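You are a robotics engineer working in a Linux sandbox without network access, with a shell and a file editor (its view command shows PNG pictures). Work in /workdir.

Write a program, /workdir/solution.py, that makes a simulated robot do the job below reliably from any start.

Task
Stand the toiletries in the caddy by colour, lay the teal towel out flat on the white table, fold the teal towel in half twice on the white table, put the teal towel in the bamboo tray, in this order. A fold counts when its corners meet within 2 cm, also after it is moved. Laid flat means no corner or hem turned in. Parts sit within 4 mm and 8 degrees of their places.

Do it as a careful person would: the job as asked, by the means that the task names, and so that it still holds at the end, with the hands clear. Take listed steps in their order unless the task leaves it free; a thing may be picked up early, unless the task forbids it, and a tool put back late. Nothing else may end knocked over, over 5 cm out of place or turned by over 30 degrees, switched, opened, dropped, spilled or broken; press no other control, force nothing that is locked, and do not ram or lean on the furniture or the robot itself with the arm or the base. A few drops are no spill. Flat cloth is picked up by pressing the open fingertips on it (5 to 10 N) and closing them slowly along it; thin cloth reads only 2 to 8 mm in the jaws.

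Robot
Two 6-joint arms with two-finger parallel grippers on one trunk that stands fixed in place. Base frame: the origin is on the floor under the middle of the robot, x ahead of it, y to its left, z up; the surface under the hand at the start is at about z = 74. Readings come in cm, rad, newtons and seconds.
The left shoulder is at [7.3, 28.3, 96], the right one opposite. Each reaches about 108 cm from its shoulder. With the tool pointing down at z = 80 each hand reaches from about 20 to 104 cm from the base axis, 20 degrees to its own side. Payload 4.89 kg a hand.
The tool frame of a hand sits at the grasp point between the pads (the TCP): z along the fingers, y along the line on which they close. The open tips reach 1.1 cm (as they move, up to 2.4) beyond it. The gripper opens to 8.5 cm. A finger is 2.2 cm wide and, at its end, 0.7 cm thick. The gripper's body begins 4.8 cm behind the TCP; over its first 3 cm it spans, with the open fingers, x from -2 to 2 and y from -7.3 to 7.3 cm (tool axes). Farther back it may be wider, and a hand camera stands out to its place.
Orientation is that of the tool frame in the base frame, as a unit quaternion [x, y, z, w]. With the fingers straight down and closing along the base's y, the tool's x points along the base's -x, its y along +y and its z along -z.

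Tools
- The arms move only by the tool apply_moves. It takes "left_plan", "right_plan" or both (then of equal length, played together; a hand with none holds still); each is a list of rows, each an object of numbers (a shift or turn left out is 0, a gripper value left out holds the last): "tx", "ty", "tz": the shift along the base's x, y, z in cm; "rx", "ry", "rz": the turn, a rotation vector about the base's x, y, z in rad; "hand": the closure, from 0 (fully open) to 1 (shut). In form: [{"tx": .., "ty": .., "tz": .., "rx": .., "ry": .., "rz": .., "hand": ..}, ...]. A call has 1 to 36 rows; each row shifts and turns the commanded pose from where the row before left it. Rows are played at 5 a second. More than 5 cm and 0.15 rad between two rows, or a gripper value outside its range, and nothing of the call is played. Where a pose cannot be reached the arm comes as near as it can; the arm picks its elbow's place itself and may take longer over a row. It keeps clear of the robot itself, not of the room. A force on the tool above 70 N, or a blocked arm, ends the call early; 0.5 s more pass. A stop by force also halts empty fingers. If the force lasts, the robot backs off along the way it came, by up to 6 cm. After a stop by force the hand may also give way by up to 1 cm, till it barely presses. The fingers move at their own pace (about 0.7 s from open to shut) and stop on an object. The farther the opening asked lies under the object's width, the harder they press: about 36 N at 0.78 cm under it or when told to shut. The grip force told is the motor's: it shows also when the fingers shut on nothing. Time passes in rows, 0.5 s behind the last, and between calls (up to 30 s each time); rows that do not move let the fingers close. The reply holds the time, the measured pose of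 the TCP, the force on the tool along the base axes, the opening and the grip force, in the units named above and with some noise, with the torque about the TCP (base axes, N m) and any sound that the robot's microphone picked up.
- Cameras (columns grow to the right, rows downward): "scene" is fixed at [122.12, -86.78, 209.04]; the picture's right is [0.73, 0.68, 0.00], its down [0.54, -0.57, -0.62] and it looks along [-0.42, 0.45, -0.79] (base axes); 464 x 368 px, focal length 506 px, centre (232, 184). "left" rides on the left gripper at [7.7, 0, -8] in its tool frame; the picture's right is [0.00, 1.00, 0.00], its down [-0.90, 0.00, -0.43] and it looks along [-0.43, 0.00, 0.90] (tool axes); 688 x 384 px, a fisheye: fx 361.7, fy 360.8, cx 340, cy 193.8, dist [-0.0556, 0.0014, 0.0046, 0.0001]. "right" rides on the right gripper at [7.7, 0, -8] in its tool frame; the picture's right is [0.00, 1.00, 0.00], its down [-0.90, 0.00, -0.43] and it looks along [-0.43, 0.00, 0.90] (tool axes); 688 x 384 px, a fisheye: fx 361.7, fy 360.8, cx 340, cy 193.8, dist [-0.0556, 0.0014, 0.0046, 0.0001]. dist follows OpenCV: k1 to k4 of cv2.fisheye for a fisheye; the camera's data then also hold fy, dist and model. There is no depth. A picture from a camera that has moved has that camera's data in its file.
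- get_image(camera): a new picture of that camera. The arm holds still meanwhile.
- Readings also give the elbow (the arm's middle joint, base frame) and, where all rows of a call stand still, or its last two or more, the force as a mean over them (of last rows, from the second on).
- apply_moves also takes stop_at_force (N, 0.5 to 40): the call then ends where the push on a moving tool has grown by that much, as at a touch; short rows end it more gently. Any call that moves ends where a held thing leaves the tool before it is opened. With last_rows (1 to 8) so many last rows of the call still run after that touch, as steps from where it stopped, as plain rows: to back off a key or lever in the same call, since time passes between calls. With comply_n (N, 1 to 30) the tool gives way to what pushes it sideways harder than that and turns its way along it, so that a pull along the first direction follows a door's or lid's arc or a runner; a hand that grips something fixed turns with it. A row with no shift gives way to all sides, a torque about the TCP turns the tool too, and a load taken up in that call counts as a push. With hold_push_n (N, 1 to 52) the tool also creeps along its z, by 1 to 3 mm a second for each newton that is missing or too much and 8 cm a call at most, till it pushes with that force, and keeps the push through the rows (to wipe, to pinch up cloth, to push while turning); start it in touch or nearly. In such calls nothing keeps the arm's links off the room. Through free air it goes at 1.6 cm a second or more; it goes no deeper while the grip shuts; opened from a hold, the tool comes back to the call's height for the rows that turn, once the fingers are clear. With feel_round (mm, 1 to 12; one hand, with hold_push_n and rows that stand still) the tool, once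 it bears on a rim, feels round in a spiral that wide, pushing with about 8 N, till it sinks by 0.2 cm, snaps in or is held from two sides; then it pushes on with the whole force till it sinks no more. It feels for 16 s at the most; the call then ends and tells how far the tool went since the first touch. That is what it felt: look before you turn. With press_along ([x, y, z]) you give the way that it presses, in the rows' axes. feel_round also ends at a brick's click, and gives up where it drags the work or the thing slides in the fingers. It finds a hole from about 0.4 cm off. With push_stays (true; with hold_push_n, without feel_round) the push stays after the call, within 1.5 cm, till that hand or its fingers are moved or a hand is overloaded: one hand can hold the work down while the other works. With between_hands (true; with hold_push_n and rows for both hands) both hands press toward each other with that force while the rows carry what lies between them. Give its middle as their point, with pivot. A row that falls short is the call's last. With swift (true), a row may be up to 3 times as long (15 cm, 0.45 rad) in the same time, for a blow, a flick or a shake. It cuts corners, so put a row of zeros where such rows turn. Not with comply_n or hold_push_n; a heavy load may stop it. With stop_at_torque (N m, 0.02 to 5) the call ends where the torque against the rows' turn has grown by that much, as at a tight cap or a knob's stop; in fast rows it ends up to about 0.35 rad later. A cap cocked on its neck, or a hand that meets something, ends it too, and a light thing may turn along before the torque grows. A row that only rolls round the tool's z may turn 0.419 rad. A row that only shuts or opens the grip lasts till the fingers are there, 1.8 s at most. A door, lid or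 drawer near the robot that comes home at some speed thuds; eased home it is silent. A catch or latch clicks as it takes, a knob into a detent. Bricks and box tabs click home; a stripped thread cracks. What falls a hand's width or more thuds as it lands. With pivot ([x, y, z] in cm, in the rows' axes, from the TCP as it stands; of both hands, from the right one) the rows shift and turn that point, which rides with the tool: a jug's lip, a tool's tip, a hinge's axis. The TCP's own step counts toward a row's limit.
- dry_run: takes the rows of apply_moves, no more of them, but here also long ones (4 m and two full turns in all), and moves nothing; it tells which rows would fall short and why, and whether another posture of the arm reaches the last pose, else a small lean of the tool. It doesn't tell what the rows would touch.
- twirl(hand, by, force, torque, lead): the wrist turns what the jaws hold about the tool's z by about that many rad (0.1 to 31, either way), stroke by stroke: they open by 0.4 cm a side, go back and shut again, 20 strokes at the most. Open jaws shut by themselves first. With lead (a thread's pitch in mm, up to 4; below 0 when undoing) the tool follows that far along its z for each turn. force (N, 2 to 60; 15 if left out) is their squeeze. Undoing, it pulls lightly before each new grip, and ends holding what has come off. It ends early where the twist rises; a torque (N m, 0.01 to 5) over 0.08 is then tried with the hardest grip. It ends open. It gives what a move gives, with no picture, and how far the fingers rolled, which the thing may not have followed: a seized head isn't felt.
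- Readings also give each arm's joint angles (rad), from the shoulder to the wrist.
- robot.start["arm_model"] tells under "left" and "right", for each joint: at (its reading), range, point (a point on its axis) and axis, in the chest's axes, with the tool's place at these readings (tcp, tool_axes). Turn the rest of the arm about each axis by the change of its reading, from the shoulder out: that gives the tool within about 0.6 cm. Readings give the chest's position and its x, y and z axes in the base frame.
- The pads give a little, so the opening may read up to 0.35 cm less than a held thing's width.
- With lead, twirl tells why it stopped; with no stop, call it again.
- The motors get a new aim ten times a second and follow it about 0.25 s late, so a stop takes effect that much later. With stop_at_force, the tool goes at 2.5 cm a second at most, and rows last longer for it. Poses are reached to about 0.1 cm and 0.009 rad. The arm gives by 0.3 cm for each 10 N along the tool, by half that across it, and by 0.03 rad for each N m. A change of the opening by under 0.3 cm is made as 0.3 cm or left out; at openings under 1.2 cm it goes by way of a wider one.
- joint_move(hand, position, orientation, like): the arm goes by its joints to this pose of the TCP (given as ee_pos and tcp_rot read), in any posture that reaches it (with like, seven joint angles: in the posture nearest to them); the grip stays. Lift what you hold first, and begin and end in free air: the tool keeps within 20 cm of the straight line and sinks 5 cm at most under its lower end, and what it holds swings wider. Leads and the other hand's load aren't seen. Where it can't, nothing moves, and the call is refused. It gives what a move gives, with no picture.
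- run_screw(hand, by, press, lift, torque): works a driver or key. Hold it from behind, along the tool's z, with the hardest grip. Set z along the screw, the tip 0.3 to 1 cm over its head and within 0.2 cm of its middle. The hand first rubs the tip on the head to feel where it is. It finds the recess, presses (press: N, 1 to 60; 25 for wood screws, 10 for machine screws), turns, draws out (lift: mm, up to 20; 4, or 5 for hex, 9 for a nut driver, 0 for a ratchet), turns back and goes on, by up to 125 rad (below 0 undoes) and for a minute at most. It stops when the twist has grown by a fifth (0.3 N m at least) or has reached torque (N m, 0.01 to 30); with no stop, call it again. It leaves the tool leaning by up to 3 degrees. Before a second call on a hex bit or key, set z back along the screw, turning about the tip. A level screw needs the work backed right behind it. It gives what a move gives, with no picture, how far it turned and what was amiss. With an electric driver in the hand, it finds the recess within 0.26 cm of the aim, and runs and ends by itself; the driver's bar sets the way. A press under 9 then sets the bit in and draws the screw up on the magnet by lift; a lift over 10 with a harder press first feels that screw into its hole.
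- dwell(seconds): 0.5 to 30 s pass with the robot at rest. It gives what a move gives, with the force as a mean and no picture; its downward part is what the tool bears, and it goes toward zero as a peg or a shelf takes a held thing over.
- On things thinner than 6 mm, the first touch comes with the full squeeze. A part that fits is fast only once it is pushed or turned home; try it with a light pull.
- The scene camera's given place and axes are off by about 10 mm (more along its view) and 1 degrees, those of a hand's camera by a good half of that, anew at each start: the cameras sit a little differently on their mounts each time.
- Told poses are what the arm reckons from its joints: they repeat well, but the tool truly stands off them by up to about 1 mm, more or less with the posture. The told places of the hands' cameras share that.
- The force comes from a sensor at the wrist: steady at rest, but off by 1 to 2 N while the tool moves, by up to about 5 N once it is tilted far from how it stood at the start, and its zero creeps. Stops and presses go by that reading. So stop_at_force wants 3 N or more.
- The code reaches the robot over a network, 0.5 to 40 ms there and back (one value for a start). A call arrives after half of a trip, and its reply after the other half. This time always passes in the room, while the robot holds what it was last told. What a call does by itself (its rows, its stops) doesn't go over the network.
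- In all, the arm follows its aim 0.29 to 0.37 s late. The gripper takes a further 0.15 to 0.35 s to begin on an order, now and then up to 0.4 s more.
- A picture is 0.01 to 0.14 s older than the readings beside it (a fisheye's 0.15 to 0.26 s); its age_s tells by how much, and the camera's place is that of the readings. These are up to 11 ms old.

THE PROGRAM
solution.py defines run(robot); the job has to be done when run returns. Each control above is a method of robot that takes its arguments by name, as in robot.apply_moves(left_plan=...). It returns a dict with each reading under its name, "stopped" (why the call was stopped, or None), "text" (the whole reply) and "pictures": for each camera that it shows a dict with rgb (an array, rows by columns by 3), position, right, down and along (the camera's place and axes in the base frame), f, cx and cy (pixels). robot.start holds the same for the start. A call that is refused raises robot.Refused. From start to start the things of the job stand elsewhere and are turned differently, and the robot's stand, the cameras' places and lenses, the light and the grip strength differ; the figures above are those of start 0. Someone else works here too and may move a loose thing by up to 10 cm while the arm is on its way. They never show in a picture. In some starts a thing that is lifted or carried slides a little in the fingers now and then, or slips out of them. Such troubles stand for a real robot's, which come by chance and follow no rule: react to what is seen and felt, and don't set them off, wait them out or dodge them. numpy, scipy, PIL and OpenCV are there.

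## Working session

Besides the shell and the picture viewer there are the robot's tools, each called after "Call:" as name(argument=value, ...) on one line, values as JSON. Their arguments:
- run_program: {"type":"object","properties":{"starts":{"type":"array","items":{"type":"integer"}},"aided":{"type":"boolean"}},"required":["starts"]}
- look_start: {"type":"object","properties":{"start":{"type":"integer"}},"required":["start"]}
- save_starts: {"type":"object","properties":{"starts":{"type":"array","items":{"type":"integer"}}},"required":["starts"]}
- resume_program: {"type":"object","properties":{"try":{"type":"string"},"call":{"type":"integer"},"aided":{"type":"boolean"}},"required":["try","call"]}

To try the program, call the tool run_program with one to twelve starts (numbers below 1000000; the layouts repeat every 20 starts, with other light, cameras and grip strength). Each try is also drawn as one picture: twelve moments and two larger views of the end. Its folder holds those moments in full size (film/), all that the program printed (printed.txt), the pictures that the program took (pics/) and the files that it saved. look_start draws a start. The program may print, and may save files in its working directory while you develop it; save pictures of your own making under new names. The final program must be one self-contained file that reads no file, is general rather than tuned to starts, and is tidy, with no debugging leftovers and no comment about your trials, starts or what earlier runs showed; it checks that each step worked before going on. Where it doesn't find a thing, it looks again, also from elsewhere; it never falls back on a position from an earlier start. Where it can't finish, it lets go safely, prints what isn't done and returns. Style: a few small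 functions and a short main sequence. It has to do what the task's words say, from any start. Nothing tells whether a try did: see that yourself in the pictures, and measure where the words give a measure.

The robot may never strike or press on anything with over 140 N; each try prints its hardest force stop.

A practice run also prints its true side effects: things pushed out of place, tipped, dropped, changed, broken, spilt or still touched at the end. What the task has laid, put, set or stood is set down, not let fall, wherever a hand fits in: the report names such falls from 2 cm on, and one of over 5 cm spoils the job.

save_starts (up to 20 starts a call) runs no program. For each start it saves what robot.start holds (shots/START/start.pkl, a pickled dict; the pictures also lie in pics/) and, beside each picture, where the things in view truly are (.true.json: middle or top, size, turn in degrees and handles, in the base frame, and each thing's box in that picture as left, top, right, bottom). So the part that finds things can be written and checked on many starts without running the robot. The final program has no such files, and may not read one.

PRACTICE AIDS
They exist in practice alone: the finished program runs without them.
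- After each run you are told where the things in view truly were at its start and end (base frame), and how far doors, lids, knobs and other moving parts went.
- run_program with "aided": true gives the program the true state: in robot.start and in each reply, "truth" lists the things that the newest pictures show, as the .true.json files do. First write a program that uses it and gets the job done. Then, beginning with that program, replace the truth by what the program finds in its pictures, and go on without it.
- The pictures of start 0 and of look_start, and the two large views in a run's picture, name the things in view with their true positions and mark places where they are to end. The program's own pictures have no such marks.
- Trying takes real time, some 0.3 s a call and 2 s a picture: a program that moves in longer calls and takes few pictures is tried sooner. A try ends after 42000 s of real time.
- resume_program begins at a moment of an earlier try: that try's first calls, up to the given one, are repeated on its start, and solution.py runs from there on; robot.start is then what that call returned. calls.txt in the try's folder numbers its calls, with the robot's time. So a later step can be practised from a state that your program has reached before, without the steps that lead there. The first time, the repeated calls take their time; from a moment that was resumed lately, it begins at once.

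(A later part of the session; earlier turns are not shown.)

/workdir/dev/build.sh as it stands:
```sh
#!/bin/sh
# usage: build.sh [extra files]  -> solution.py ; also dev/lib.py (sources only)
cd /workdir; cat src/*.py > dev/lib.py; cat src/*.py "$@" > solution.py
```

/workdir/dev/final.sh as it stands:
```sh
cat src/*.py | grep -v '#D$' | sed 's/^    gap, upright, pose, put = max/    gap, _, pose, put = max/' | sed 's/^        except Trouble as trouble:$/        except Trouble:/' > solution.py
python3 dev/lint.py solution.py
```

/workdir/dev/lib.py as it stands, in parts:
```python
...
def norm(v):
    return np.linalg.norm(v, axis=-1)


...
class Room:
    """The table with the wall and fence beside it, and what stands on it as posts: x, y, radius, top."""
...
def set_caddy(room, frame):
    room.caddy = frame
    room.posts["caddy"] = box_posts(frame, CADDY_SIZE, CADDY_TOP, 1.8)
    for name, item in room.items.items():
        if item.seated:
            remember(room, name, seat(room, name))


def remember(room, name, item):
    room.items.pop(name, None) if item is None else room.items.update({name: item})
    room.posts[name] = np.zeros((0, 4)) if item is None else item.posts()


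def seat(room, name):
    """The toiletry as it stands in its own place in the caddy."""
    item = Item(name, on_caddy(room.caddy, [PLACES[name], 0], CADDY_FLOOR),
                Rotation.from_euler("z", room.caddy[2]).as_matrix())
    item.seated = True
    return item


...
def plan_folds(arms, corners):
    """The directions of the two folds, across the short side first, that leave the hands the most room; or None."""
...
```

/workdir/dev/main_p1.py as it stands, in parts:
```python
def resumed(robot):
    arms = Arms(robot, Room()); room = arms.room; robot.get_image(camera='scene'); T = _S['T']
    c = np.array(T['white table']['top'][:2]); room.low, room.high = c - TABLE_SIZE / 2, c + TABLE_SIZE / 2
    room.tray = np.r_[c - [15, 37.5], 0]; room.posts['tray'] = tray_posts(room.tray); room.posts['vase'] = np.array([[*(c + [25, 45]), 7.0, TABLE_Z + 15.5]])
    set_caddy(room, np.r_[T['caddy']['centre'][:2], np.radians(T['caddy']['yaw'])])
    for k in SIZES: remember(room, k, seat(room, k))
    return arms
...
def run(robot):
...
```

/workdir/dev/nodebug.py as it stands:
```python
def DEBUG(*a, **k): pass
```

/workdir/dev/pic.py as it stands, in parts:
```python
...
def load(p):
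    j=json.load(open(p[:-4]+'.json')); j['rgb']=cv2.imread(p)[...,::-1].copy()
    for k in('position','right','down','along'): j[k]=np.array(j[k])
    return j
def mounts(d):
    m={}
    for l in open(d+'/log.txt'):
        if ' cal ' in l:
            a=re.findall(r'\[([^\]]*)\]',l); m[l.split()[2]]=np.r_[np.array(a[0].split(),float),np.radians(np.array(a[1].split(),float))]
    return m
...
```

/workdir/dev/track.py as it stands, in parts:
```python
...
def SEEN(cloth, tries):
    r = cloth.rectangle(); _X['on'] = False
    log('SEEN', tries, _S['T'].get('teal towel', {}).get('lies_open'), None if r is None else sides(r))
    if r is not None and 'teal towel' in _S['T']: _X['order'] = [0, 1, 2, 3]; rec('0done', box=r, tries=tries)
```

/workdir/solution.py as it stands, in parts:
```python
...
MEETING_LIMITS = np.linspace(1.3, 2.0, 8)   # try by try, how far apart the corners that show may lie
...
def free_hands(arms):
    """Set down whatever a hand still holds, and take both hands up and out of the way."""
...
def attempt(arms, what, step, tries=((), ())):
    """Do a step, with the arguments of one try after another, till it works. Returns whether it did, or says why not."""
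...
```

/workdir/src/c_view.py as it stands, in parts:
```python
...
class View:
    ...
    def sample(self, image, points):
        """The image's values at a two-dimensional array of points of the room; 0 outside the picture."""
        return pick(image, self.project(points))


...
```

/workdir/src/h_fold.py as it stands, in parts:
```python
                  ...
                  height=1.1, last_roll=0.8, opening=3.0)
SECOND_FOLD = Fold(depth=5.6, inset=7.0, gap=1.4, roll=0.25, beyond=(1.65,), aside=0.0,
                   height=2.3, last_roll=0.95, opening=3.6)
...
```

```bash
cd /workdir && cat > dev/t_45.py <<'E'
import sys, pickle, types, glob, json, collections, random
sys.path.insert(0,'dev')
import numpy as np, solution_cand2 as N, solution_final1 as O
rooms=pickle.load(open(f'dev/rooms{sys.argv[1]}.pkl','rb')); B=collections.defaultdict(list)
for d in glob.glob('runs/04[2-9]_*')+glob.glob('runs/05[0-6]_*'):
    if d.endswith('056_start126'): continue
    try:
        for l in open(d+'/rec.jsonl'):
            r=json.loads(l)
            if r['tag']=='0done' and r['open']>0.95 and r['tries']: B[int(d.split('start')[1])%20].append(np.array(r['box']))
    except FileNotFoundError: pass
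random.seed(1); res=collections.Counter()
for s,d in rooms.items():
    r=N.Room(); r.__dict__.update(d); N.set_caddy(r,r.caddy)
    for n in N.SIZES: N.remember(r,n,N.seat(r,n))
    a=types.SimpleNamespace(room=r)
    for b in random.sample(B[s%20],min(2,len(B[s%20]))):
        k=(bool(O.plan_folds(a,b)),bool(N.plan_folds(a,b))); res[k]+=1
        if not all(k): print(s,k,b.mean(0).round())
print(res,{k:len(v) for k,v in sorted(B.items())})
E
time (python dev/t_45.py 0 & python dev/t_45.py 1; wait)
python - <<'E'
import glob,re
n=0;hits=[]
for d in sorted(glob.glob('/workdir/runs/04[2-9]_*')+glob.glob('/workdir/runs/05[0-6]_*')):
    try: L=open(d+'/log.txt').read().split('\n')
    except FileNotFoundError: continue
    seqs=[]
    for l in L:
        if '   cloth ' in l: a=int(l.split()[3])
        if ' SEEN ' in l:
            if l.split()[2]=='0': seqs.append([])
            seqs[-1].append(a)
    for s in seqs:
        n+=1; sk=[sum(abs(b-a)<25 for b in s[:i])//2 for i,a in enumerate(s[:-1])]
        if any(sk): print(d[-12:],s,sk)
print(n)
E
```

```text
37 (False, True) [65. -7.]
Counter({(True, True): 99, (False, True): 1}) {0: 4, 1: 7, 2: 4, 3: 13, 4: 12, 5: 10, 6: 5, 7: 9, 8: 7, 9: 6, 10: 9, 11: 6, 12: 7, 13: 8, 15: 0, 16: 3, 17: 10, 18: 3, 19: 3}
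Counter({(True, True): 100}) {0: 4, 1: 7, 2: 4, 3: 13, 4: 12, 5: 10, 6: 5, 7: 9, 8: 7, 9: 6, 10: 9, 11: 6, 12: 7, 13: 8, 14: 0, 16: 3, 17: 10, 18: 3, 19: 3}
/042_start76 [286, 257, 272, 304, 532, 1107] [0, 0, 1, 0, 0]
/042_start80 [723, 724, 710, 696, 708, 701, 708, 709, 707, 710, 711, 705, 710, 699, 712, 1078, 1120] [0, 0, 1, 0, 2, 2, 3, 3, 4, 4, 5, 5, 6, 6, 7, 0]
/042_start82 [289, 303, 503, 550, 447, 513, 456, 504, 919, 1113] [0, 0, 0, 0, 0, 0, 0, 1, 0]
/042_start85 [281, 216, 451, 554, 555, 554, 555, 554, 555, 555, 554, 554, 554, 555, 555, 555, 555, 554, 554, 554] [0, 0, 0, 0, 0, 1, 1, 2, 2, 3, 3, 4, 4, 5, 5, 6, 6, 7, 7]
/042_start86 [713, 703, 678, 680, 663, 1114] [0, 0, 0, 1, 1]
049_start101 [572, 565, 612, 612, 608, 624, 715, 760, 1122] [0, 0, 0, 0, 1, 1, 0, 0]
049_start103 [308, 306, 553, 598, 598, 597, 611, 649, 1118] [0, 0, 0, 0, 0, 1, 1, 0]
049_start103 [294, 282, 283, 262, 252, 273, 469, 696, 1123] [0, 0, 1, 1, 0, 2, 0, 0]
049_start110 [295, 267, 271, 466, 1088, 1113] [0, 0, 1, 0, 0]
056_start113 [285, 196, 185, 185, 355, 416, 644, 638, 1125] [0, 0, 0, 1, 0, 0, 0, 0]
056_start117 [292, 342, 323, 537, 533, 704, 712, 708, 1060, 1117] [0, 0, 0, 0, 0, 0, 0, 1, 0]
056_start123 [286, 266, 562, 561, 569, 692, 771, 1108] [0, 0, 0, 0, 1, 0, 0]
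056_start123 [645, 699, 717, 712, 724, 723, 1129] [0, 0, 0, 1, 1, 2]
056_start125 [289, 293, 594, 569, 559, 554, 591, 568, 691, 715, 748, 746, 1110] [0, 0, 0, 0, 0, 1, 1, 2, 0, 0, 0, 0]
056_start126 [286, 471, 678, 1117, 1129, 1128, 1133, 1128, 1127, 1129, 1135, 1125, 1133, 1132, 1129, 1132, 1133, 1126, 1131, 1128] [0, 0, 0, 0, 0, 1, 1, 2, 2, 3, 3, 4, 4, 5, 5, 6, 6, 7, 7]
056_start126 [1119, 1111, 1102, 1125, 1117, 401, 842, 1111, 1091, 1105, 1119, 1110, 1102, 1122, 1104, 1117, 1121, 1120, 1109, 1118] [0, 0, 1, 1, 2, 0, 0, 2, 1, 3, 3, 4, 5, 5, 6, 6, 6, 7, 8]
056_start126 [1105, 1107, 1113, 1109, 1115, 1107, 1116, 1112, 1123, 1104, 1127, 1115, 1117, 1119, 1125, 1117, 482, 765, 1099, 1102] [0, 0, 1, 1, 2, 2, 3, 3, 4, 4, 5, 5, 6, 6, 7, 7, 0, 0, 7]
056_start127 [299, 557, 570, 577, 684, 701, 705, 709, 713, 709, 717, 714, 711, 714, 709, 707, 709, 711, 719, 714] [0, 0, 0, 1, 0, 0, 1, 1, 1, 2, 2, 3, 3, 4, 4, 5, 5, 6, 6]
056_start128 [288, 257, 266, 354, 571, 636, 1103] [0, 0, 1, 0, 0, 0]
056_start129 [283, 249, 271, 534, 527, 590, 620, 719, 727, 653, 1115] [0, 0, 1, 0, 0, 0, 0, 0, 0, 0]
056_start130 [290, 267, 357, 398, 374, 368, 672, 1124] [0, 0, 0, 0, 1, 1, 0]
056_start130 [283, 277, 568, 578, 648, 612, 648, 442, 579, 609, 609, 560, 1118] [0, 0, 0, 0, 0, 0, 0, 0, 1, 0, 1, 1]
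056_start131 [294, 298, 233, 303, 432, 564, 552, 1110] [0, 0, 0, 1, 0, 0, 0]
127
real	3m40.800s
user	6m32.388s
sys	0m27.403s
```

```bash
cd /workdir && python - <<'E'
import sys; sys.path.insert(0,'dev')
from pic import mounts
m={k:v.tolist() for k,v in mounts('runs/056_start127').items()}
s=open('dev/main_p1.py').read().split('def show')[0]
s+=f'''def run(robot):
    arms = resumed(robot); arms.mount = {{k: np.array(v) for k, v in {m}.items()}}
    attempt(arms, "towel", see_to_towel, zip(MEETING_LIMITS[:2])); free_hands(arms)
'''
open('dev/main_p3.py','w').write(s)
E
sh dev/build.sh dev/caddies.py dev/head.py dev/track.py dev/nodebug.py dev/main_p3.py dev/dbg.py; python -m py_compile solution.py
```

```text
(no output)
```

Call:
resume_program(try="056_start127", call=1325, aided=true)

```text
start 127: the program ran to its end; ended at 3439 s after 557 calls; force stops 0; side effects: none; picture: runs/061_start127/film.png
truly, at the start (base frame, cm): caddy middle [29.0, 18.0, 75.8], turned -79.0 degrees; shampoo miniature middle [42.7, 16.0, 79.0], turned -145.0 degrees; shower gel miniature middle [60.9, 14.6, 78.6], turned 176.0 degrees; lotion miniature middle [54.1, 32.6, 78.4], turned -131.0 degrees; after-sun miniature middle [45.1, 48.3, 78.2], turned -141.0 degrees; wrapped soap middle [67.1, 38.8, 77.3], turned -115.0 degrees; teal towel middle [42.8, -8.0, 76.1], its own corners [[38.9, 2.6, 74.6], [35.0, -7.4, 74.5], [31.5, -17.1, 74.5], [41.9, 0.3, 80.9]], 27% lying open; white table top [55.0, -5.0, 74.0], turned -90.0 degrees; bamboo tray top [40.0, -42.5, 74.5], turned -90.0 degrees; round vase middle [80.0, 40.0, 81.6], turned -90.0 degrees
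truly, at the end (base frame, cm): caddy middle [29.0, 18.0, 75.8], turned -79.0 degrees; shampoo miniature middle [27.0, 27.7, 79.8], turned -150.0 degrees; shower gel miniature middle [28.0, 22.9, 79.4], turned 176.0 degrees; lotion miniature middle [29.0, 18.0, 79.2], turned -131.0 degrees; after-sun miniature middle [30.0, 13.2, 79.0], turned 171.0 degrees; wrapped soap middle [30.8, 8.3, 78.1], turned -79.0 degrees; teal towel middle [40.4, -42.7, 75.7], its own corners [[51.5, -38.0, 74.9], [51.5, -37.8, 75.5], [51.9, -38.5, 75.8], [49.7, -37.5, 76.9]], 26% lying open; white table top [55.0, -5.0, 74.0], turned -90.0 degrees; bamboo tray top [40.0, -42.5, 74.5], turned -90.0 degrees; bamboo tray middle [40.0, -42.5, 75.2], turned -90.0 degrees
Not done: towel, as the towel's corners do not meet.
```

```bash
cd /workdir && cp dev/solution_final1.py solution.py; grep -E "SEEN|plan |HIGH|TROUBLE|CHECK|done|!!" runs/061_start127/log.txt | cut -c1-130
```

```text
8/2445 SEEN 0 0.65 None
8/2445    plan [[42.9, 17.0], [33.7, -20.0]] {'left': [[42.9, 17.0, 86.9, 1.3, 0.0, 0.0], [78.9, 7.4, 100.9, 1.3, 0.0, 0.0], [45.6
34/2506 SEEN 1 0.65 None
34/2506    plan [[43.7, 17.6], [34.1, -19.0]] {'left': [[43.7, 17.6, 86.9, 1.3, 0.0, 0.0], [78.9, 7.3, 100.9, 1.3, 0.0, 0.0], [45.
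60/2567 SEEN 2 0.65 None
60/2567    plan [[33.9, -20.2], [57.3, -18.2]] {'right': [[33.9, -20.2, 86.9, 0.1, 0.0, 0.0], [42.3, 21.5, 114.4, 0.0, 0.0, 0.0], 
86/2629 SEEN 3 0.99 [27.47 40.08 27.5  41.35]
86/2629 0done [[0.0, 0.0, 0.3], [-27.5, 0.5, 0.3], [-26.0, 42.0, 0.6], [1.4, 40.2, 0.3]] 0.99 74.8 {'box': array([[ 40.44, -24.36]
108/2670 1done [[0.0, -0.0, 0.4], [0.0, 0.5, 2.0], [-0.4, -41.6, 0.3], [0.4, -40.7, 1.2]] 0.52 76.5 {'area': 574, 'box': array([[ 
114/2676    CHECK 1.44
120/2682    CHECK 0.34
139/2718 2done [[0.0, 0.0, 0.3], [0.5, 0.3, 1.0], [1.2, 0.3, 1.5], [0.1, -0.4, 2.2]] 0.26 78.5 {'area': 292, 'box': array([[41.43,
145/2725    CHECK 1.38
173/2779 3done [[0.0, 0.0, 0.9], [0.3, 0.2, 1.5], [0.9, 0.1, 2.1], [-0.3, -0.2, 2.8]] 0.26 78.6 {'area': 285, 'box': array([[ 30.2
179/2785    CHECK 1.44
179/2785 TROUBLE towel the towel's corners do not meet
193/2800 SEEN 0 0.26 [19.51 13.44 21.19 13.42]
193/2800 0done [[0.0, 0.0, 2.1], [-1.2, -0.3, 2.8], [-0.9, -0.1, 0.9], [-0.6, 0.1, 1.5]] 0.26 78.6 {'box': array([[ 30.29, -48.5 ]
193/2800    plan [[31.8, -36.6]] {'right': [[31.8, -36.6, 86.9, -0.8, 0.2, 0.0], [76.5, -33.5, 122.8, -1.0, -0.4, 0.0], [48.3, 15.
215/2846 SEEN 1 0.26 None
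215/2846    plan [[57.0, -1.1]] {'right': [[57.0, -1.1, 86.9, -1.6, 0.0, 0.0], [76.5, -33.5, 122.8, -1.0, -0.6, 0.0], [48.3, 15.3,
265/2919 SEEN 2 0.26 None
265/2919    plan [[38.0, 7.8]] {'left': [[38.0, 7.8, 86.9, 0.5, 0.0, 0.0], [79.0, 9.0, 122.8, 0.5, -0.6, 0.0], [34.5, -16.7, 74.9,
287/2974 SEEN 3 0.25 None
287/2974    plan [[49.2, -3.1]] {'right': [[49.2, -3.1, 86.9, 1.3, 0.0, 0.0], [79.0, 9.0, 122.8, 0.5, -0.6, 0.0], [34.5, -16.7, 74
309/3022 SEEN 4 0.37 None
309/3022    plan [[53.4, -8.8]] {'right': [[53.4, -8.8, 86.9, -0.4, 0.0, 0.0], [81.5, -8.5, 122.8, 0.0, -0.6, 0.0], [30.1, -8.5, 7
335/3074 SEEN 5 0.36 None
335/3074    plan [[21.4, -11.4], [46.4, -15.6]] {'left': [[21.4, -11.4, 86.9, -0.2, 0.0, 0.0], [79.0, -0.8, 114.4, -1.6, -0.6, 0.0
366/3144 SEEN 6 0.49 None
366/3144    plan [[28.7, -1.1], [29.3, -25.7]] {'left': [[28.7, -1.1, 86.9, -1.5, 0.0, 0.0], [79.0, -1.2, 114.4, -1.6, -0.6, 0.0],
397/3210 SEEN 7 0.74 None
397/3210    plan [[57.3, -21.7], [53.9, 2.8]] {'right': [[57.3, -21.7, 86.9, -1.4, 0.0, 0.0], [34.7, -25.4, 114.4, -1.3, 0.0, 0.0]
423/3264 SEEN 8 1.0 [41.51 27.19 41.2  27.53]
423/3264 0done [[0.0, 0.0, 0.4], [-7.3, 26.7, 0.4], [32.4, 37.8, 0.3], [39.9, 11.3, 0.3]] 1.0 74.9 {'box': array([[ 39.53, -25.74]
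449/3307 1done [[0.0, -0.0, 0.4], [0.5, 0.1, 1.7], [-0.1, -41.7, 0.3], [0.1, -40.4, 2.2]] 0.52 76.3 {'area': 566, 'box': array([[ 
455/3314    CHECK 1.53
461/3320    CHECK 0.08
511/3358 2done [[0.0, 0.0, 0.3], [0.2, 0.7, 0.9], [0.7, 0.2, 1.2], [-0.6, 0.4, 2.4]] 0.27 77.9 {'area': 288, 'box': array([[ 55.48
517/3363    CHECK 1.32
545/3426 3done [[0.0, 0.0, 0.9], [-0.0, 0.2, 1.5], [0.4, -0.5, 1.8], [-1.8, 0.5, 2.9]] 0.26 78.4 {'area': 290, 'box': array([[ 30.
551/3432    CHECK 2.51
551/3432 TROUBLE towel the towel's corners do not meet
```

```bash
cd /workdir && cat > dev/zs12.py <<'E'
import json,glob,numpy as np
np.set_printoptions(precision=2,suppress=True,linewidth=200)
def sp(R,n=2): R=np.array(R)[...,:n]; return np.linalg.norm(R[:,:,None]-R[:,None],axis=-1).max((1,2))
A=[];S=[]
for d in sorted(glob.glob('runs/049_*')+glob.glob('runs/056_*')+glob.glob('runs/061_*')):
    try: recs=[json.loads(l) for l in open(d+'/rec.jsonl')]
    except Exception: continue
    c=None
    for r in recs:
        if r['tag']=='1before': c={}
        if c is None or r['tag'] in c: continue
        c[r['tag']]=r
        if r['tag']=='2done' and r['par'].get('aside',.8)<1: A.append((int(d[5:8]),r['R']))
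        if r['tag']=='3done' and '2done' in c and r['par'].get('d3',3)==3: S.append((int(d[5:8]),np.subtract(r['R'],c['2done']['R'])))
S=np.array([s for k,s in S]); print(len(S),S.mean(0).tolist()[3],S.std(0)[3])
for runs in ((49,),(56,61)):
    R=np.array([r for k,r in A if k in runs]); R=R[sp(R)<4]; print(runs,len(R),R.mean(0).round(2).tolist())
    for dy in (0,0.25):
      for dx in (-0.3,-0.15,0,0.15,0.3):
        R2=R+np.array([[0,0,0],[0,0,0],[dx,dy,0],[dx,dy,0]]); R3=(R2[:,None]+S).reshape(-1,4,3); a=np.repeat(sp(R2),len(S))
        print(dx,dy,'ok1.5',((a<1.9)&(sp(R3)<1.5)).mean().round(2),'ok2',((a<2)&(sp(R3)<2)).mean().round(2),'3d',np.median(sp(R2,3)).round(2),np.median(sp(R3,3)).round(2))
E
python dev/zs12.py
```

```text
30 [-0.5896666666666667, 0.184, 0.38666666666666677] [0.47 0.37 0.15]
(49,) 22 [[0.0, 0.0, 0.3], [0.35, 0.35, 0.84], [0.89, 0.27, 1.36], [0.27, -0.12, 2.34]]
-0.3 0 ok1.5 0.62 ok2 0.85 3d 2.13 2.2
-0.15 0 ok1.5 0.61 ok2 0.87 3d 2.11 2.16
0 0 ok1.5 0.6 ok2 0.87 3d 2.11 2.13
0.15 0 ok1.5 0.57 ok2 0.87 3d 2.11 2.12
0.3 0 ok1.5 0.51 ok2 0.81 3d 2.14 2.14
-0.3 0.25 ok1.5 0.59 ok2 0.82 3d 2.13 2.23
-0.15 0.25 ok1.5 0.59 ok2 0.84 3d 2.12 2.2
0 0.25 ok1.5 0.56 ok2 0.85 3d 2.12 2.17
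0.15 0.25 ok1.5 0.54 ok2 0.82 3d 2.13 2.16
0.3 0.25 ok1.5 0.48 ok2 0.8 3d 2.18 2.17
(56, 61) 28 [[0.0, 0.0, 0.31], [0.24, 0.16, 0.92], [0.99, -0.07, 1.33], [0.37, -0.33, 2.38]]
-0.3 0 ok1.5 0.55 ok2 0.85 3d 2.23 2.25
-0.15 0 ok1.5 0.53 ok2 0.82 3d 2.24 2.23
0 0 ok1.5 0.49 ok2 0.82 3d 2.21 2.22
0.15 0 ok1.5 0.43 ok2 0.79 3d 2.23 2.22
0.3 0 ok1.5 0.36 ok2 0.74 3d 2.33 2.24
-0.3 0.25 ok1.5 0.55 ok2 0.84 3d 2.16 2.25
-0.15 0.25 ok1.5 0.54 ok2 0.82 3d 2.17 2.23
0 0.25 ok1.5 0.5 ok2 0.82 3d 2.2 2.22
0.15 0.25 ok1.5 0.46 ok2 0.77 3d 2.24 2.24
0.3 0.25 ok1.5 0.38 ok2 0.76 3d 2.31 2.25
```

```bash
cd /workdir && sed -i 's/beyond=(1.65,)/beyond=(1.7,)/' src/h_fold.py && sh dev/final.sh && cp solution.py dev/solution_cand2.py && python -m py_compile solution.py && diff dev/solution_final1.py solution.py; grep -n -E "log\(|#D|truth|open\(|pickle|DEBUG|TRACK" solution.py
```

```text
unused globals: []
longest line 134 lines 1781
545,546c545,546
<         white = ndimage.gaussian_filter(view.sample(view.rgb.min(2), points), 1)
<         steps, counts = steps + np.clip(np.gradient(white), -0.03, 0.03) * seen, counts + seen
---
>         white = ndimage.gaussian_filter(view.sample(view.rgb.min(2) * ramp(view.saturation, 0.2, -0.2), points), 1)
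>         steps, counts = steps + np.array(np.gradient(white)) * seen, counts + seen
575,577c575,577
<     points = grid(room.low, room.high, 0.5)
<     blue = ndimage.gaussian_filter(evidence(views, "blue", lifted(points, TABLE_Z + 6)) + 1, 6) / 2
<     if blue.max() > 0.4:
---
>     points = grid(room.low + 3, room.high - 3, 0.5)
>     blue = ndimage.gaussian_filter(np.maximum(evidence(views, "blue", lifted(points, TABLE_Z + 6)), 0), 6, mode="constant")
>     if blue.max() > 0.25:
1326c1326,1329
<         arms.move({hand: [at_height(pose + posed(shift), TABLE_Z + 0.4 - set_back(opening))]}, step=0.3, stop_at_force=5)
---
>         for _ in range(2):
>             arms.move({hand: [at_height(pose + posed(shift), TABLE_Z + 0.4 - set_back(opening))]}, step=0.3, stop_at_force=5)
>             if arms.pose[hand][2] < cloth.z + 1.2:
>                 break
1508,1510c1511,1517
< def spread(arms, cloth, let_go_at, tries):
<     """Take the towel up and draw it out once. Returns where the hands have let go of it since it last moved."""
<     for hold in holds_to_try(cloth, let_go_at, tries):
---
> def spread(arms, cloth, let_go_at, areas):
>     """Take the towel up and draw it out once. Returns where the hands have let go of it since it last moved.
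> 
>     The more of the areas that it covered before are like its present one, the more holds are passed over.
>     """
>     holds, skip = holds_to_try(cloth, let_go_at, len(areas)), sum(abs(area - cloth.area) < 25 for area in areas) // 2
>     for hold in holds[skip:] + holds[:skip]:
1522,1525c1529,1534
< # aims it and how far aside, for the layers shift as they bend; how high it is let go, and with what opening.
< Fold = collections.namedtuple("Fold", "depth inset gap roll beyond aside height opening")
< FIRST_FOLD = Fold(depth=3.8, inset=2.0, gap=0.8, roll=0.05, beyond=(0.9, 0.5), aside=0.8, height=1.1, opening=3.0)
< SECOND_FOLD = Fold(depth=4.7, inset=5.0, gap=1.1, roll=0.25, beyond=(1.8,), aside=0.0, height=1.5, opening=3.6)
---
> # aims it and how far aside, for the layers shift as they bend; how high it is let go, with what roll and opening.
> Fold = collections.namedtuple("Fold", "depth inset gap roll beyond aside height last_roll opening")
> FIRST_FOLD = Fold(depth=3.8, inset=2.0, gap=0.8, roll=0.05, beyond=(0.9, 0.5), aside=0.8,
>                   height=1.1, last_roll=0.8, opening=3.0)
> SECOND_FOLD = Fold(depth=5.6, inset=7.0, gap=1.4, roll=0.25, beyond=(1.7,), aside=0.0,
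>                    height=2.3, last_roll=0.95, opening=3.6)
1548c1557
<     for roll in (0.8, 0.65, 0.5):
---
>     for roll in np.arange(fold.last_roll, 0.45, -0.15):
1684c1693
< MEETING_LIMITS = np.linspace(1.3, 2.0, 8)   # try by try, how far apart the corners that show may lie
---
> MEETING_LIMITS = np.minimum(np.linspace(1.3, 2.4, 12), 2.0)   # try by try, how far apart the corners that show may lie
1690c1699
<     let_go_at = np.zeros((0, 2))
---
>     let_go_at, areas = np.zeros((0, 2)), []
1697c1706,1707
<         let_go_at = spread(arms, cloth, let_go_at, tries)
---
>         let_go_at = spread(arms, cloth, let_go_at, areas)
>         areas.append(cloth.area)
1659:    shade = np.log(view.sample(view.value, points) + 0.05)
```

Call:
run_program(starts=[133,135,137,143,144,145,146,147,148,149,150,151])

```text
start 133: the program ran to its end; ended at 2135 s after 1134 calls; force stops 0; side effects: none; picture: runs/062_start133/film.png
truly, at the start (base frame, cm): caddy middle [37.6, 19.9, 75.8], turned 90.0 degrees; shampoo miniature middle [70.8, 22.2, 79.0], turned -5.0 degrees; shower gel miniature middle [54.2, 38.2, 78.6], turned 139.0 degrees; lotion miniature middle [54.2, 13.8, 78.4], turned 4.0 degrees; after-sun miniature middle [28.5, 25.1, 78.2], turned 3.0 degrees; wrapped soap middle [62.9, 14.2, 77.3], turned -7.0 degrees; teal towel middle [41.0, -12.7, 76.1], its own corners [[37.1, -1.3, 74.6], [32.9, -10.7, 74.6], [32.2, -26.5, 74.3], [41.3, -4.1, 80.0]], 27% lying open; white table top [60.0, -10.0, 74.0], turned -90.0 degrees; bamboo tray top [45.0, -47.5, 74.5], turned -90.0 degrees; round vase middle [85.0, 35.0, 81.6], turned -90.0 degrees; bamboo tray middle [45.0, -47.5, 75.2], turned -90.0 degrees
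truly, at the end (base frame, cm): caddy middle [37.6, 20.0, 75.8], turned 90.0 degrees; shampoo miniature middle [37.6, 9.9, 79.8], turned -8.0 degrees; shower gel miniature middle [37.7, 15.0, 79.4], turned 139.0 degrees; lotion miniature middle [37.6, 20.0, 79.2], turned 5.0 degrees; after-sun miniature middle [37.6, 25.1, 79.0], turned 3.0 degrees; wrapped soap middle [37.6, 29.9, 78.1], turned -90.0 degrees; teal towel middle [45.4, -46.6, 75.7], its own corners [[55.0, -39.7, 74.8], [54.9, -39.7, 75.9], [56.0, -40.7, 75.9], [55.0, -39.9, 76.7]], 26% lying open; white table top [60.0, -10.0, 74.0], turned -90.0 degrees; bamboo tray top [45.0, -47.5, 74.5], turned -90.0 degrees; bamboo tray middle [45.0, -47.5, 75.2], turned -90.0 degrees

start 135: the program ran to its end; ended at 1829 s after 948 calls; force stops 0; side effects: none; picture: runs/062_start135/film.png
truly, at the start (base frame, cm): caddy middle [35.9, 23.6, 75.8], turned 73.0 degrees; shampoo miniature middle [43.0, 54.0, 79.0], turned -27.0 degrees; shower gel miniature middle [62.9, 21.8, 78.6], turned 152.0 degrees; lotion miniature middle [54.5, 48.1, 78.4], turned 148.0 degrees; after-sun miniature middle [63.9, 36.9, 78.2], turned -28.0 degrees; wrapped soap middle [48.6, 28.1, 77.3], turned -134.0 degrees; teal towel middle [42.4, -7.0, 76.1], its own corners [[43.0, 4.2, 74.3], [34.8, -3.6, 74.7], [28.5, -12.4, 74.3], [45.7, 0.1, 79.7]], 27% lying open; white table top [60.0, 0.0, 74.0], turned -90.0 degrees; bamboo tray top [45.0, -37.5, 74.5], turned -90.0 degrees; round vase middle [85.0, 45.0, 81.6], turned -90.0 degrees; bamboo tray middle [45.0, -37.5, 75.2], turned -90.0 degrees
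truly, at the end (base frame, cm): caddy middle [36.0, 23.6, 75.8], turned 72.0 degrees; shampoo miniature middle [33.0, 14.1, 79.8], turned 4.0 degrees; shower gel miniature middle [34.4, 18.9, 79.4], turned -163.0 degrees; lotion miniature middle [35.9, 23.6, 79.2], turned -167.0 degrees; after-sun miniature middle [37.4, 28.4, 79.0], turned 32.0 degrees; wrapped soap middle [39.1, 33.2, 78.1], turned -108.0 degrees; teal towel middle [45.7, -37.2, 75.7], its own corners [[55.4, -43.9, 75.3], [55.4, -43.8, 74.8], [55.6, -43.6, 76.6], [56.4, -43.0, 75.7]], 26% lying open; white table top [60.0, 0.0, 74.0], turned -90.0 degrees; bamboo tray top [45.0, -37.5, 74.5], turned -90.0 degrees; bamboo tray middle [45.0, -37.5, 75.2], turned -90.0 degrees

start 137: the program ran to its end; ended at 1194 s after 669 calls; force stops 0; side effects: none; picture: runs/062_start137/film.png
truly, at the start (base frame, cm): caddy middle [39.9, 25.9, 75.8], turned 76.0 degrees; shampoo miniature middle [62.0, 23.1, 79.0], turned 150.0 degrees; shower gel miniature middle [51.2, 21.9, 78.6], turned 76.0 degrees; lotion miniature middle [57.8, 39.2, 78.4], turned 145.0 degrees; after-sun miniature middle [36.5, 51.5, 78.2], turned 94.0 degrees; wrapped soap middle [69.8, 41.1, 77.3], turned -163.0 degrees; teal towel middle [45.8, -7.4, 76.1], its own corners [[41.9, 4.0, 74.6], [37.6, -5.4, 74.6], [36.6, -21.0, 74.3], [45.8, 1.1, 80.1]], 28% lying open; white table top [60.0, 0.0, 74.0], turned -90.0 degrees; bamboo tray top [45.0, -37.5, 74.5], turned -90.0 degrees; bamboo tray middle [45.0, -37.5, 75.2], turned -90.0 degrees
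truly, at the end (base frame, cm): caddy middle [39.9, 25.9, 75.8], turned 76.0 degrees; shampoo miniature middle [37.4, 16.2, 79.8], turned -151.0 degrees; shower gel miniature middle [38.8, 21.1, 79.4], turned 136.0 degrees; lotion miniature middle [39.9, 26.0, 79.2], turned -170.0 degrees; after-sun miniature middle [41.1, 30.8, 79.0], turned 154.0 degrees; wrapped soap middle [42.3, 35.7, 78.1], turned -104.0 degrees; teal towel middle [44.7, -36.6, 75.7], its own corners [[55.0, -42.9, 75.9], [54.7, -42.8, 76.5], [54.0, -43.6, 74.8], [54.0, -43.6, 75.4]], 26% lying open; white table top [60.0, 0.0, 74.0], turned -90.0 degrees; bamboo tray top [45.0, -37.5, 74.5], turned -90.0 degrees; bamboo tray middle [45.0, -37.5, 75.2], turned -90.0 degrees

start 143: the program ran to its end; ended at 2254 s after 1312 calls; force stops 0; side effects: none; picture: runs/062_start143/film.png
truly, at the start (base frame, cm): caddy middle [31.3, 33.1, 75.8], turned -94.0 degrees; shampoo miniature middle [39.9, 31.1, 79.0], turned 78.0 degrees; shower gel miniature middle [39.6, 21.0, 78.6], turned -76.0 degrees; lotion miniature middle [44.7, 41.4, 78.4], turned 16.0 degrees; after-sun miniature middle [60.2, 23.8, 78.2], turned -50.0 degrees; wrapped soap middle [46.5, 34.1, 77.3], turned 143.0 degrees; teal towel middle [36.4, -10.7, 76.0], its own corners [[33.3, 0.6, 74.5], [28.5, -8.8, 74.7], [24.1, -21.8, 74.7], [37.1, -2.4, 79.8]], 30% lying open; white table top [55.0, -5.0, 74.0], turned -90.0 degrees; bamboo tray top [40.0, -42.5, 74.5], turned -90.0 degrees; round vase middle [80.0, 40.0, 81.6], turned -90.0 degrees; bamboo tray middle [40.0, -42.5, 75.2], turned -90.0 degrees
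truly, at the end (base frame, cm): caddy middle [31.3, 33.1, 75.8], turned -94.0 degrees; shampoo miniature middle [32.0, 43.1, 79.8], turned 138.0 degrees; shower gel miniature middle [31.6, 38.2, 79.4], turned -19.0 degrees; lotion miniature middle [31.2, 33.2, 79.2], turned 93.0 degrees; after-sun miniature middle [31.0, 28.1, 79.0], turned -50.0 degrees; wrapped soap middle [30.6, 23.2, 78.1], turned 86.0 degrees; teal towel middle [39.7, -41.9, 75.7], its own corners [[50.7, -48.1, 75.8], [50.0, -48.1, 76.8], [48.9, -48.4, 74.8], [49.2, -48.6, 75.4]], 26% lying open; white table top [55.0, -5.0, 74.0], turned -90.0 degrees; bamboo tray top [40.0, -42.5, 74.5], turned -90.0 degrees; bamboo tray middle [40.0, -42.5, 75.2], turned -90.0 degrees

start 144: the program ran to its end; ended at 905 s after 593 calls; force stops 0; side effects: none; picture: runs/062_start144/film.png
truly, at the start (base frame, cm): caddy middle [40.9, 23.0, 75.8], turned -84.0 degrees; shampoo miniature middle [50.6, 24.9, 79.0], turned 84.0 degrees; shower gel miniature middle [69.5, 36.3, 78.6], turned -133.0 degrees; lotion miniature middle [51.5, 35.2, 78.4], turned -39.0 degrees; after-sun miniature middle [59.5, 21.6, 78.2], turned -32.0 degrees; wrapped soap middle [51.9, 12.2, 77.3], turned -173.0 degrees; teal towel middle [47.0, -18.5, 76.1], its own corners [[42.8, -7.1, 74.6], [38.8, -16.7, 74.7], [35.0, -29.1, 74.3], [47.4, -10.4, 80.0]], 28% lying open; white table top [65.0, -10.0, 74.0], turned -90.0 degrees; bamboo tray top [50.0, -47.5, 74.5], turned -90.0 degrees; round vase middle [90.0, 35.0, 81.6], turned -90.0 degrees
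truly, at the end (base frame, cm): caddy middle [40.9, 23.0, 75.8], turned -84.0 degrees; shampoo miniature middle [39.9, 33.0, 79.8], turned 87.0 degrees; shower gel miniature middle [40.4, 28.1, 79.4], turned -130.0 degrees; lotion miniature middle [40.9, 23.1, 79.2], turned -55.0 degrees; after-sun miniature middle [46.3, 23.6, 75.4], turned 12.0 degrees; wrapped soap middle [42.0, 13.1, 78.1], turned -84.0 degrees; teal towel middle [49.3, -47.6, 75.7], its own corners [[58.1, -54.4, 74.8], [58.7, -54.2, 75.3], [60.1, -53.9, 75.7], [59.1, -54.1, 76.5]], 26% lying open; white table top [65.0, -10.0, 74.0], turned -90.0 degrees; bamboo tray top [50.0, -47.5, 74.5], turned -90.0 degrees; bamboo tray middle [50.0, -47.5, 75.2], turned -90.0 degrees
Not done: standing the toiletries in the caddy, as the yellow toiletry would not go into the caddy.

start 145: the program ran to its end; ended at 921 s after 522 calls; force stops 0; side effects: none; picture: runs/062_start145/film.png
truly, at the start (base frame, cm): caddy middle [35.0, 43.9, 75.8], turned 94.0 degrees; shampoo miniature middle [67.6, 22.5, 79.0], turned 2.0 degrees; shower gel miniature middle [46.1, 42.3, 78.6], turned 76.0 degrees; lotion miniature middle [68.8, 33.3, 78.4], turned 47.0 degrees; after-sun miniature middle [34.2, 21.8, 78.2], turned -118.0 degrees; wrapped soap middle [50.1, 28.1, 77.3], turned -76.0 degrees; teal towel middle [42.5, 1.6, 76.1], its own corners [[38.6, 12.2, 74.6], [34.6, 2.1, 74.4], [31.9, -9.2, 74.7], [44.8, 8.0, 78.4]], 28% lying open; white table top [60.0, 0.0, 74.0], turned -90.0 degrees; bamboo tray top [45.0, -37.5, 74.5], turned -90.0 degrees; round vase middle [85.0, 45.0, 81.6], turned -90.0 degrees
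truly, at the end (base frame, cm): caddy middle [35.1, 43.9, 75.8], turned 94.0 degrees; shampoo miniature middle [35.8, 33.9, 79.8], turned 1.0 degrees; shower gel miniature middle [35.4, 38.9, 79.4], turned 76.0 degrees; lotion miniature middle [35.1, 44.0, 79.2], turned 44.0 degrees; after-sun miniature middle [34.7, 48.9, 79.0], turned -116.0 degrees; wrapped soap middle [34.3, 53.9, 78.1], turned -85.0 degrees; teal towel middle [44.7, -36.3, 75.8], its own corners [[53.9, -29.4, 74.8], [53.9, -29.6, 75.4], [54.6, -28.8, 75.9], [53.6, -28.4, 76.5]], 27% lying open; white table top [60.0, 0.0, 74.0], turned -90.0 degrees; bamboo tray top [45.0, -37.5, 74.5], turned -90.0 degrees; bamboo tray middle [45.0, -37.5, 75.2], turned -90.0 degrees

start 146: the program ran to its end; ended at 705 s after 403 calls; force stops 0; side effects: none; picture: runs/062_start146/film.png
truly, at the start (base frame, cm): caddy middle [43.4, 41.5, 75.8], turned -6.0 degrees; shampoo miniature middle [71.9, 42.3, 79.0], turned -62.0 degrees; shower gel miniature middle [57.1, 26.4, 78.6], turned 105.0 degrees; lotion miniature middle [35.6, 30.7, 78.4], turned -48.0 degrees; after-sun miniature middle [76.3, 34.6, 78.2], turned -32.0 degrees; wrapped soap middle [63.1, 17.7, 77.3], turned 137.0 degrees; teal towel middle [46.4, -9.3, 76.2], its own corners [[40.9, 0.5, 74.6], [38.8, -10.2, 74.5], [37.9, -21.4, 74.6], [47.3, -2.7, 79.8]], 26% lying open; white table top [60.0, 0.0, 74.0], turned -90.0 degrees; bamboo tray top [45.0, -37.5, 74.5], turned -90.0 degrees; round vase middle [85.0, 45.0, 81.6], turned -90.0 degrees; bamboo tray middle [45.0, -37.5, 75.2], turned -90.0 degrees
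truly, at the end (base frame, cm): caddy middle [43.4, 41.5, 75.8], turned -6.0 degrees; shampoo miniature middle [33.4, 42.6, 79.8], turned 104.0 degrees; shower gel miniature middle [38.4, 42.1, 79.4], turned 105.0 degrees; lotion miniature middle [43.3, 41.6, 79.2], turned -48.0 degrees; after-sun miniature middle [48.3, 41.0, 79.0], turned -78.0 degrees; wrapped soap middle [53.3, 40.4, 78.1], turned 173.0 degrees; teal towel middle [45.4, -36.4, 75.7], its own corners [[56.6, -40.9, 76.0], [55.6, -41.1, 76.8], [56.2, -41.5, 74.8], [56.4, -41.5, 75.4]], 26% lying open; white table top [60.0, 0.0, 74.0], turned -90.0 degrees; bamboo tray top [45.0, -37.5, 74.5], turned -90.0 degrees; bamboo tray middle [45.0, -37.5, 75.2], turned -90.0 degrees

start 147: the program ran to its end; ended at 639 s after 383 calls; force stops 0; side effects: none; picture: runs/062_start147/film.png
truly, at the start (base frame, cm): caddy middle [29.0, 18.0, 75.8], turned -79.0 degrees; shampoo miniature middle [42.7, 16.0, 79.0], turned -145.0 degrees; shower gel miniature middle [60.9, 14.6, 78.6], turned 176.0 degrees; lotion miniature middle [54.1, 32.6, 78.4], turned -131.0 degrees; after-sun miniature middle [45.1, 48.3, 78.2], turned -141.0 degrees; wrapped soap middle [67.1, 38.8, 77.3], turned -115.0 degrees; teal towel middle [42.8, -8.0, 76.1], its own corners [[38.9, 2.6, 74.6], [35.0, -7.4, 74.5], [31.5, -17.1, 74.5], [41.9, 0.3, 80.9]], 27% lying open; white table top [55.0, -5.0, 74.0], turned -90.0 degrees; bamboo tray top [40.0, -42.5, 74.5], turned -90.0 degrees; round vase middle [80.0, 40.0, 81.6], turned -90.0 degrees; bamboo tray middle [40.0, -42.5, 75.2], turned -90.0 degrees
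truly, at the end (base frame, cm): caddy middle [29.0, 18.0, 75.8], turned -79.0 degrees; shampoo miniature middle [27.1, 27.9, 79.8], turned -146.0 degrees; shower gel miniature middle [27.9, 23.0, 79.4], turned 176.0 degrees; lotion miniature middle [28.9, 18.1, 79.2], turned -131.0 degrees; after-sun miniature middle [29.9, 13.1, 79.0], turned -126.0 degrees; wrapped soap middle [30.9, 8.2, 78.1], turned -78.0 degrees; teal towel middle [40.1, -41.7, 75.7], its own corners [[49.3, -34.8, 74.8], [49.1, -34.8, 75.4], [49.9, -34.2, 76.0], [49.1, -34.0, 76.9]], 27% lying open; white table top [55.0, -5.0, 74.0], turned -90.0 degrees; bamboo tray top [40.0, -42.5, 74.5], turned -90.0 degrees; bamboo tray middle [40.0, -42.5, 75.2], turned -90.0 degrees

start 148: the program ran to its end; ended at 2373 s after 1255 calls; force stops 0; side effects: none; picture: runs/062_start148/film.png
truly, at the start (base frame, cm): caddy middle [35.8, 46.2, 75.8], turned 89.0 degrees; shampoo miniature middle [56.0, 31.4, 79.0], turned -55.0 degrees; shower gel miniature middle [67.6, 38.9, 78.6], turned 170.0 degrees; lotion miniature middle [56.3, 41.3, 78.4], turned 75.0 degrees; after-sun miniature middle [56.5, 21.2, 78.2], turned 27.0 degrees; wrapped soap middle [62.9, 25.0, 77.3], turned 135.0 degrees; teal towel middle [43.8, -6.0, 75.9], its own corners [[42.8, 5.7, 74.6], [36.5, -2.3, 74.8], [29.6, -15.5, 74.4], [46.7, 2.1, 79.3]], 30% lying open; white table top [60.0, 0.0, 74.0], turned -90.0 degrees; bamboo tray top [45.0, -37.5, 74.5], turned -90.0 degrees; round vase middle [85.0, 45.0, 81.6], turned -90.0 degrees; bamboo tray middle [45.0, -37.5, 75.2], turned -90.0 degrees
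truly, at the end (base frame, cm): caddy middle [35.8, 46.2, 75.8], turned 89.0 degrees; shampoo miniature middle [35.6, 36.2, 79.8], turned -55.0 degrees; shower gel miniature middle [35.6, 41.3, 79.4], turned -130.0 degrees; lotion miniature middle [35.8, 46.3, 79.2], turned 135.0 degrees; after-sun miniature middle [36.0, 51.2, 79.0], turned 27.0 degrees; wrapped soap middle [36.1, 56.2, 78.1], turned 89.0 degrees; teal towel middle [45.7, -37.2, 75.7], its own corners [[56.2, -31.1, 76.0], [55.1, -31.3, 76.6], [56.0, -30.7, 74.8], [55.8, -31.1, 75.5]], 26% lying open; white table top [60.0, 0.0, 74.0], turned -90.0 degrees; bamboo tray top [45.0, -37.5, 74.5], turned -90.0 degrees; bamboo tray middle [45.0, -37.5, 75.2], turned -90.0 degrees

start 149: the program ran to its end; ended at 1919 s after 995 calls; force stops 0; side effects: none; picture: runs/062_start149/film.png
truly, at the start (base frame, cm): caddy middle [35.2, 35.1, 75.8], turned 106.0 degrees; shampoo miniature middle [63.5, 26.8, 79.0], turned -115.0 degrees; shower gel miniature middle [47.3, 28.2, 78.6], turned -176.0 degrees; lotion miniature middle [65.3, 3.9, 78.4], turned -140.0 degrees; after-sun miniature middle [42.8, 18.2, 78.2], turned -154.0 degrees; wrapped soap middle [63.3, 33.5, 77.3], turned -149.0 degrees; teal towel middle [46.4, -16.4, 76.1], its own corners [[43.0, -6.1, 74.5], [38.8, -16.0, 74.4], [35.8, -27.0, 74.7], [47.7, -9.1, 79.5]], 27% lying open; white table top [60.0, -10.0, 74.0], turned -90.0 degrees; bamboo tray top [45.0, -47.5, 74.5], turned -90.0 degrees; round vase middle [85.0, 35.0, 81.6], turned -90.0 degrees
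truly, at the end (base frame, cm): caddy middle [35.2, 35.1, 75.8], turned 106.0 degrees; shampoo miniature middle [38.1, 25.4, 79.8], turned -115.0 degrees; shower gel miniature middle [36.7, 30.3, 79.4], turned -176.0 degrees; lotion miniature middle [35.1, 35.1, 79.2], turned -139.0 degrees; after-sun miniature middle [33.8, 39.9, 79.0], turned -154.0 degrees; wrapped soap middle [32.3, 44.6, 78.1], turned -74.0 degrees; teal towel middle [44.2, -46.7, 75.7], its own corners [[55.0, -53.0, 75.6], [55.0, -52.8, 76.2], [53.0, -53.5, 74.8], [53.6, -53.3, 75.3]], 27% lying open; white table top [60.0, -10.0, 74.0], turned -90.0 degrees; bamboo tray top [45.0, -47.5, 74.5], turned -90.0 degrees; bamboo tray middle [45.0, -47.5, 75.2], turned -90.0 degrees

start 150: the program ran to its end; ended at 3107 s after 1693 calls; force stops 0; side effects: none; picture: runs/062_start150/film.png
truly, at the start (base frame, cm): caddy middle [32.8, 34.5, 75.8], turned -57.0 degrees; shampoo miniature middle [49.3, 25.9, 79.0], turned 122.0 degrees; shower gel miniature middle [60.6, 50.1, 78.6], turned 114.0 degrees; lotion miniature middle [60.3, 26.2, 78.4], turned 161.0 degrees; after-sun miniature middle [46.0, 46.9, 78.2], turned -12.0 degrees; wrapped soap middle [51.9, 41.5, 77.3], turned 118.0 degrees; teal towel middle [41.7, -12.1, 76.2], its own corners [[33.9, -3.4, 74.5], [34.6, -14.9, 74.3], [37.7, -26.2, 76.3], [36.6, -3.6, 78.3]], 28% lying open; white table top [55.0, 0.0, 74.0], turned -90.0 degrees; bamboo tray top [40.0, -37.5, 74.5], turned -90.0 degrees; round vase middle [80.0, 45.0, 81.6], turned -90.0 degrees; bamboo tray middle [40.0, -37.5, 75.2], turned -90.0 degrees
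truly, at the end (base frame, cm): caddy middle [32.8, 34.5, 75.8], turned -57.0 degrees; shampoo miniature middle [27.3, 43.0, 79.8], turned 121.0 degrees; shower gel miniature middle [30.1, 38.7, 79.4], turned 114.0 degrees; lotion miniature middle [32.8, 34.5, 79.2], turned 162.0 degrees; after-sun miniature middle [35.5, 30.4, 79.0], turned -12.0 degrees; wrapped soap middle [38.3, 26.1, 78.1], turned 123.0 degrees; teal towel middle [39.6, -36.0, 75.7], its own corners [[48.8, -29.6, 74.8], [49.4, -29.6, 75.3], [49.8, -29.1, 75.9], [48.9, -28.8, 77.0]], 26% lying open; white table top [55.0, 0.0, 74.0], turned -90.0 degrees; bamboo tray top [40.0, -37.5, 74.5], turned -90.0 degrees; bamboo tray middle [40.0, -37.5, 75.2], turned -90.0 degrees

start 151: the program ran to its end; ended at 679 s after 414 calls; force stops 0; side effects: none; picture: runs/062_start151/film.png
truly, at the start (base frame, cm): caddy middle [51.3, 38.1, 75.8], turned -1.0 degrees; shampoo miniature middle [61.9, 16.0, 79.0], turned -43.0 degrees; shower gel miniature middle [37.5, 20.9, 78.6], turned 82.0 degrees; lotion miniature middle [48.3, 48.9, 78.4], turned -52.0 degrees; after-sun miniature middle [76.3, 20.7, 78.2], turned -132.0 degrees; wrapped soap middle [80.5, 28.3, 77.3], turned 108.0 degrees; teal towel middle [49.0, -15.5, 76.2], its own corners [[43.5, -5.3, 74.5], [41.3, -16.5, 74.4], [41.2, -29.1, 74.6], [47.7, -8.2, 76.8]], 28% lying open; white table top [65.0, -5.0, 74.0], turned -90.0 degrees; bamboo tray top [50.0, -42.5, 74.5], turned -90.0 degrees; bamboo tray middle [50.0, -42.5, 75.2], turned -90.0 degrees; round vase middle [90.0, 40.0, 81.6], turned -90.0 degrees
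truly, at the end (base frame, cm): caddy middle [51.3, 38.2, 75.8], turned -2.0 degrees; shampoo miniature middle [41.3, 38.6, 79.8], turned -42.0 degrees; shower gel miniature middle [46.3, 38.4, 79.4], turned 82.0 degrees; lotion miniature middle [51.4, 38.3, 79.2], turned -100.0 degrees; after-sun miniature middle [56.2, 38.1, 79.0], turned -133.0 degrees; wrapped soap middle [61.3, 37.9, 78.1], turned 178.0 degrees; teal towel middle [50.1, -41.6, 75.7], its own corners [[60.0, -47.5, 76.6], [60.9, -47.2, 75.6], [60.4, -48.0, 75.2], [59.4, -48.1, 74.8]], 26% lying open; white table top [65.0, -5.0, 74.0], turned -90.0 degrees; bamboo tray top [50.0, -42.5, 74.5], turned -90.0 degrees; bamboo tray middle [50.0, -42.5, 75.2], turned -90.0 degrees
```

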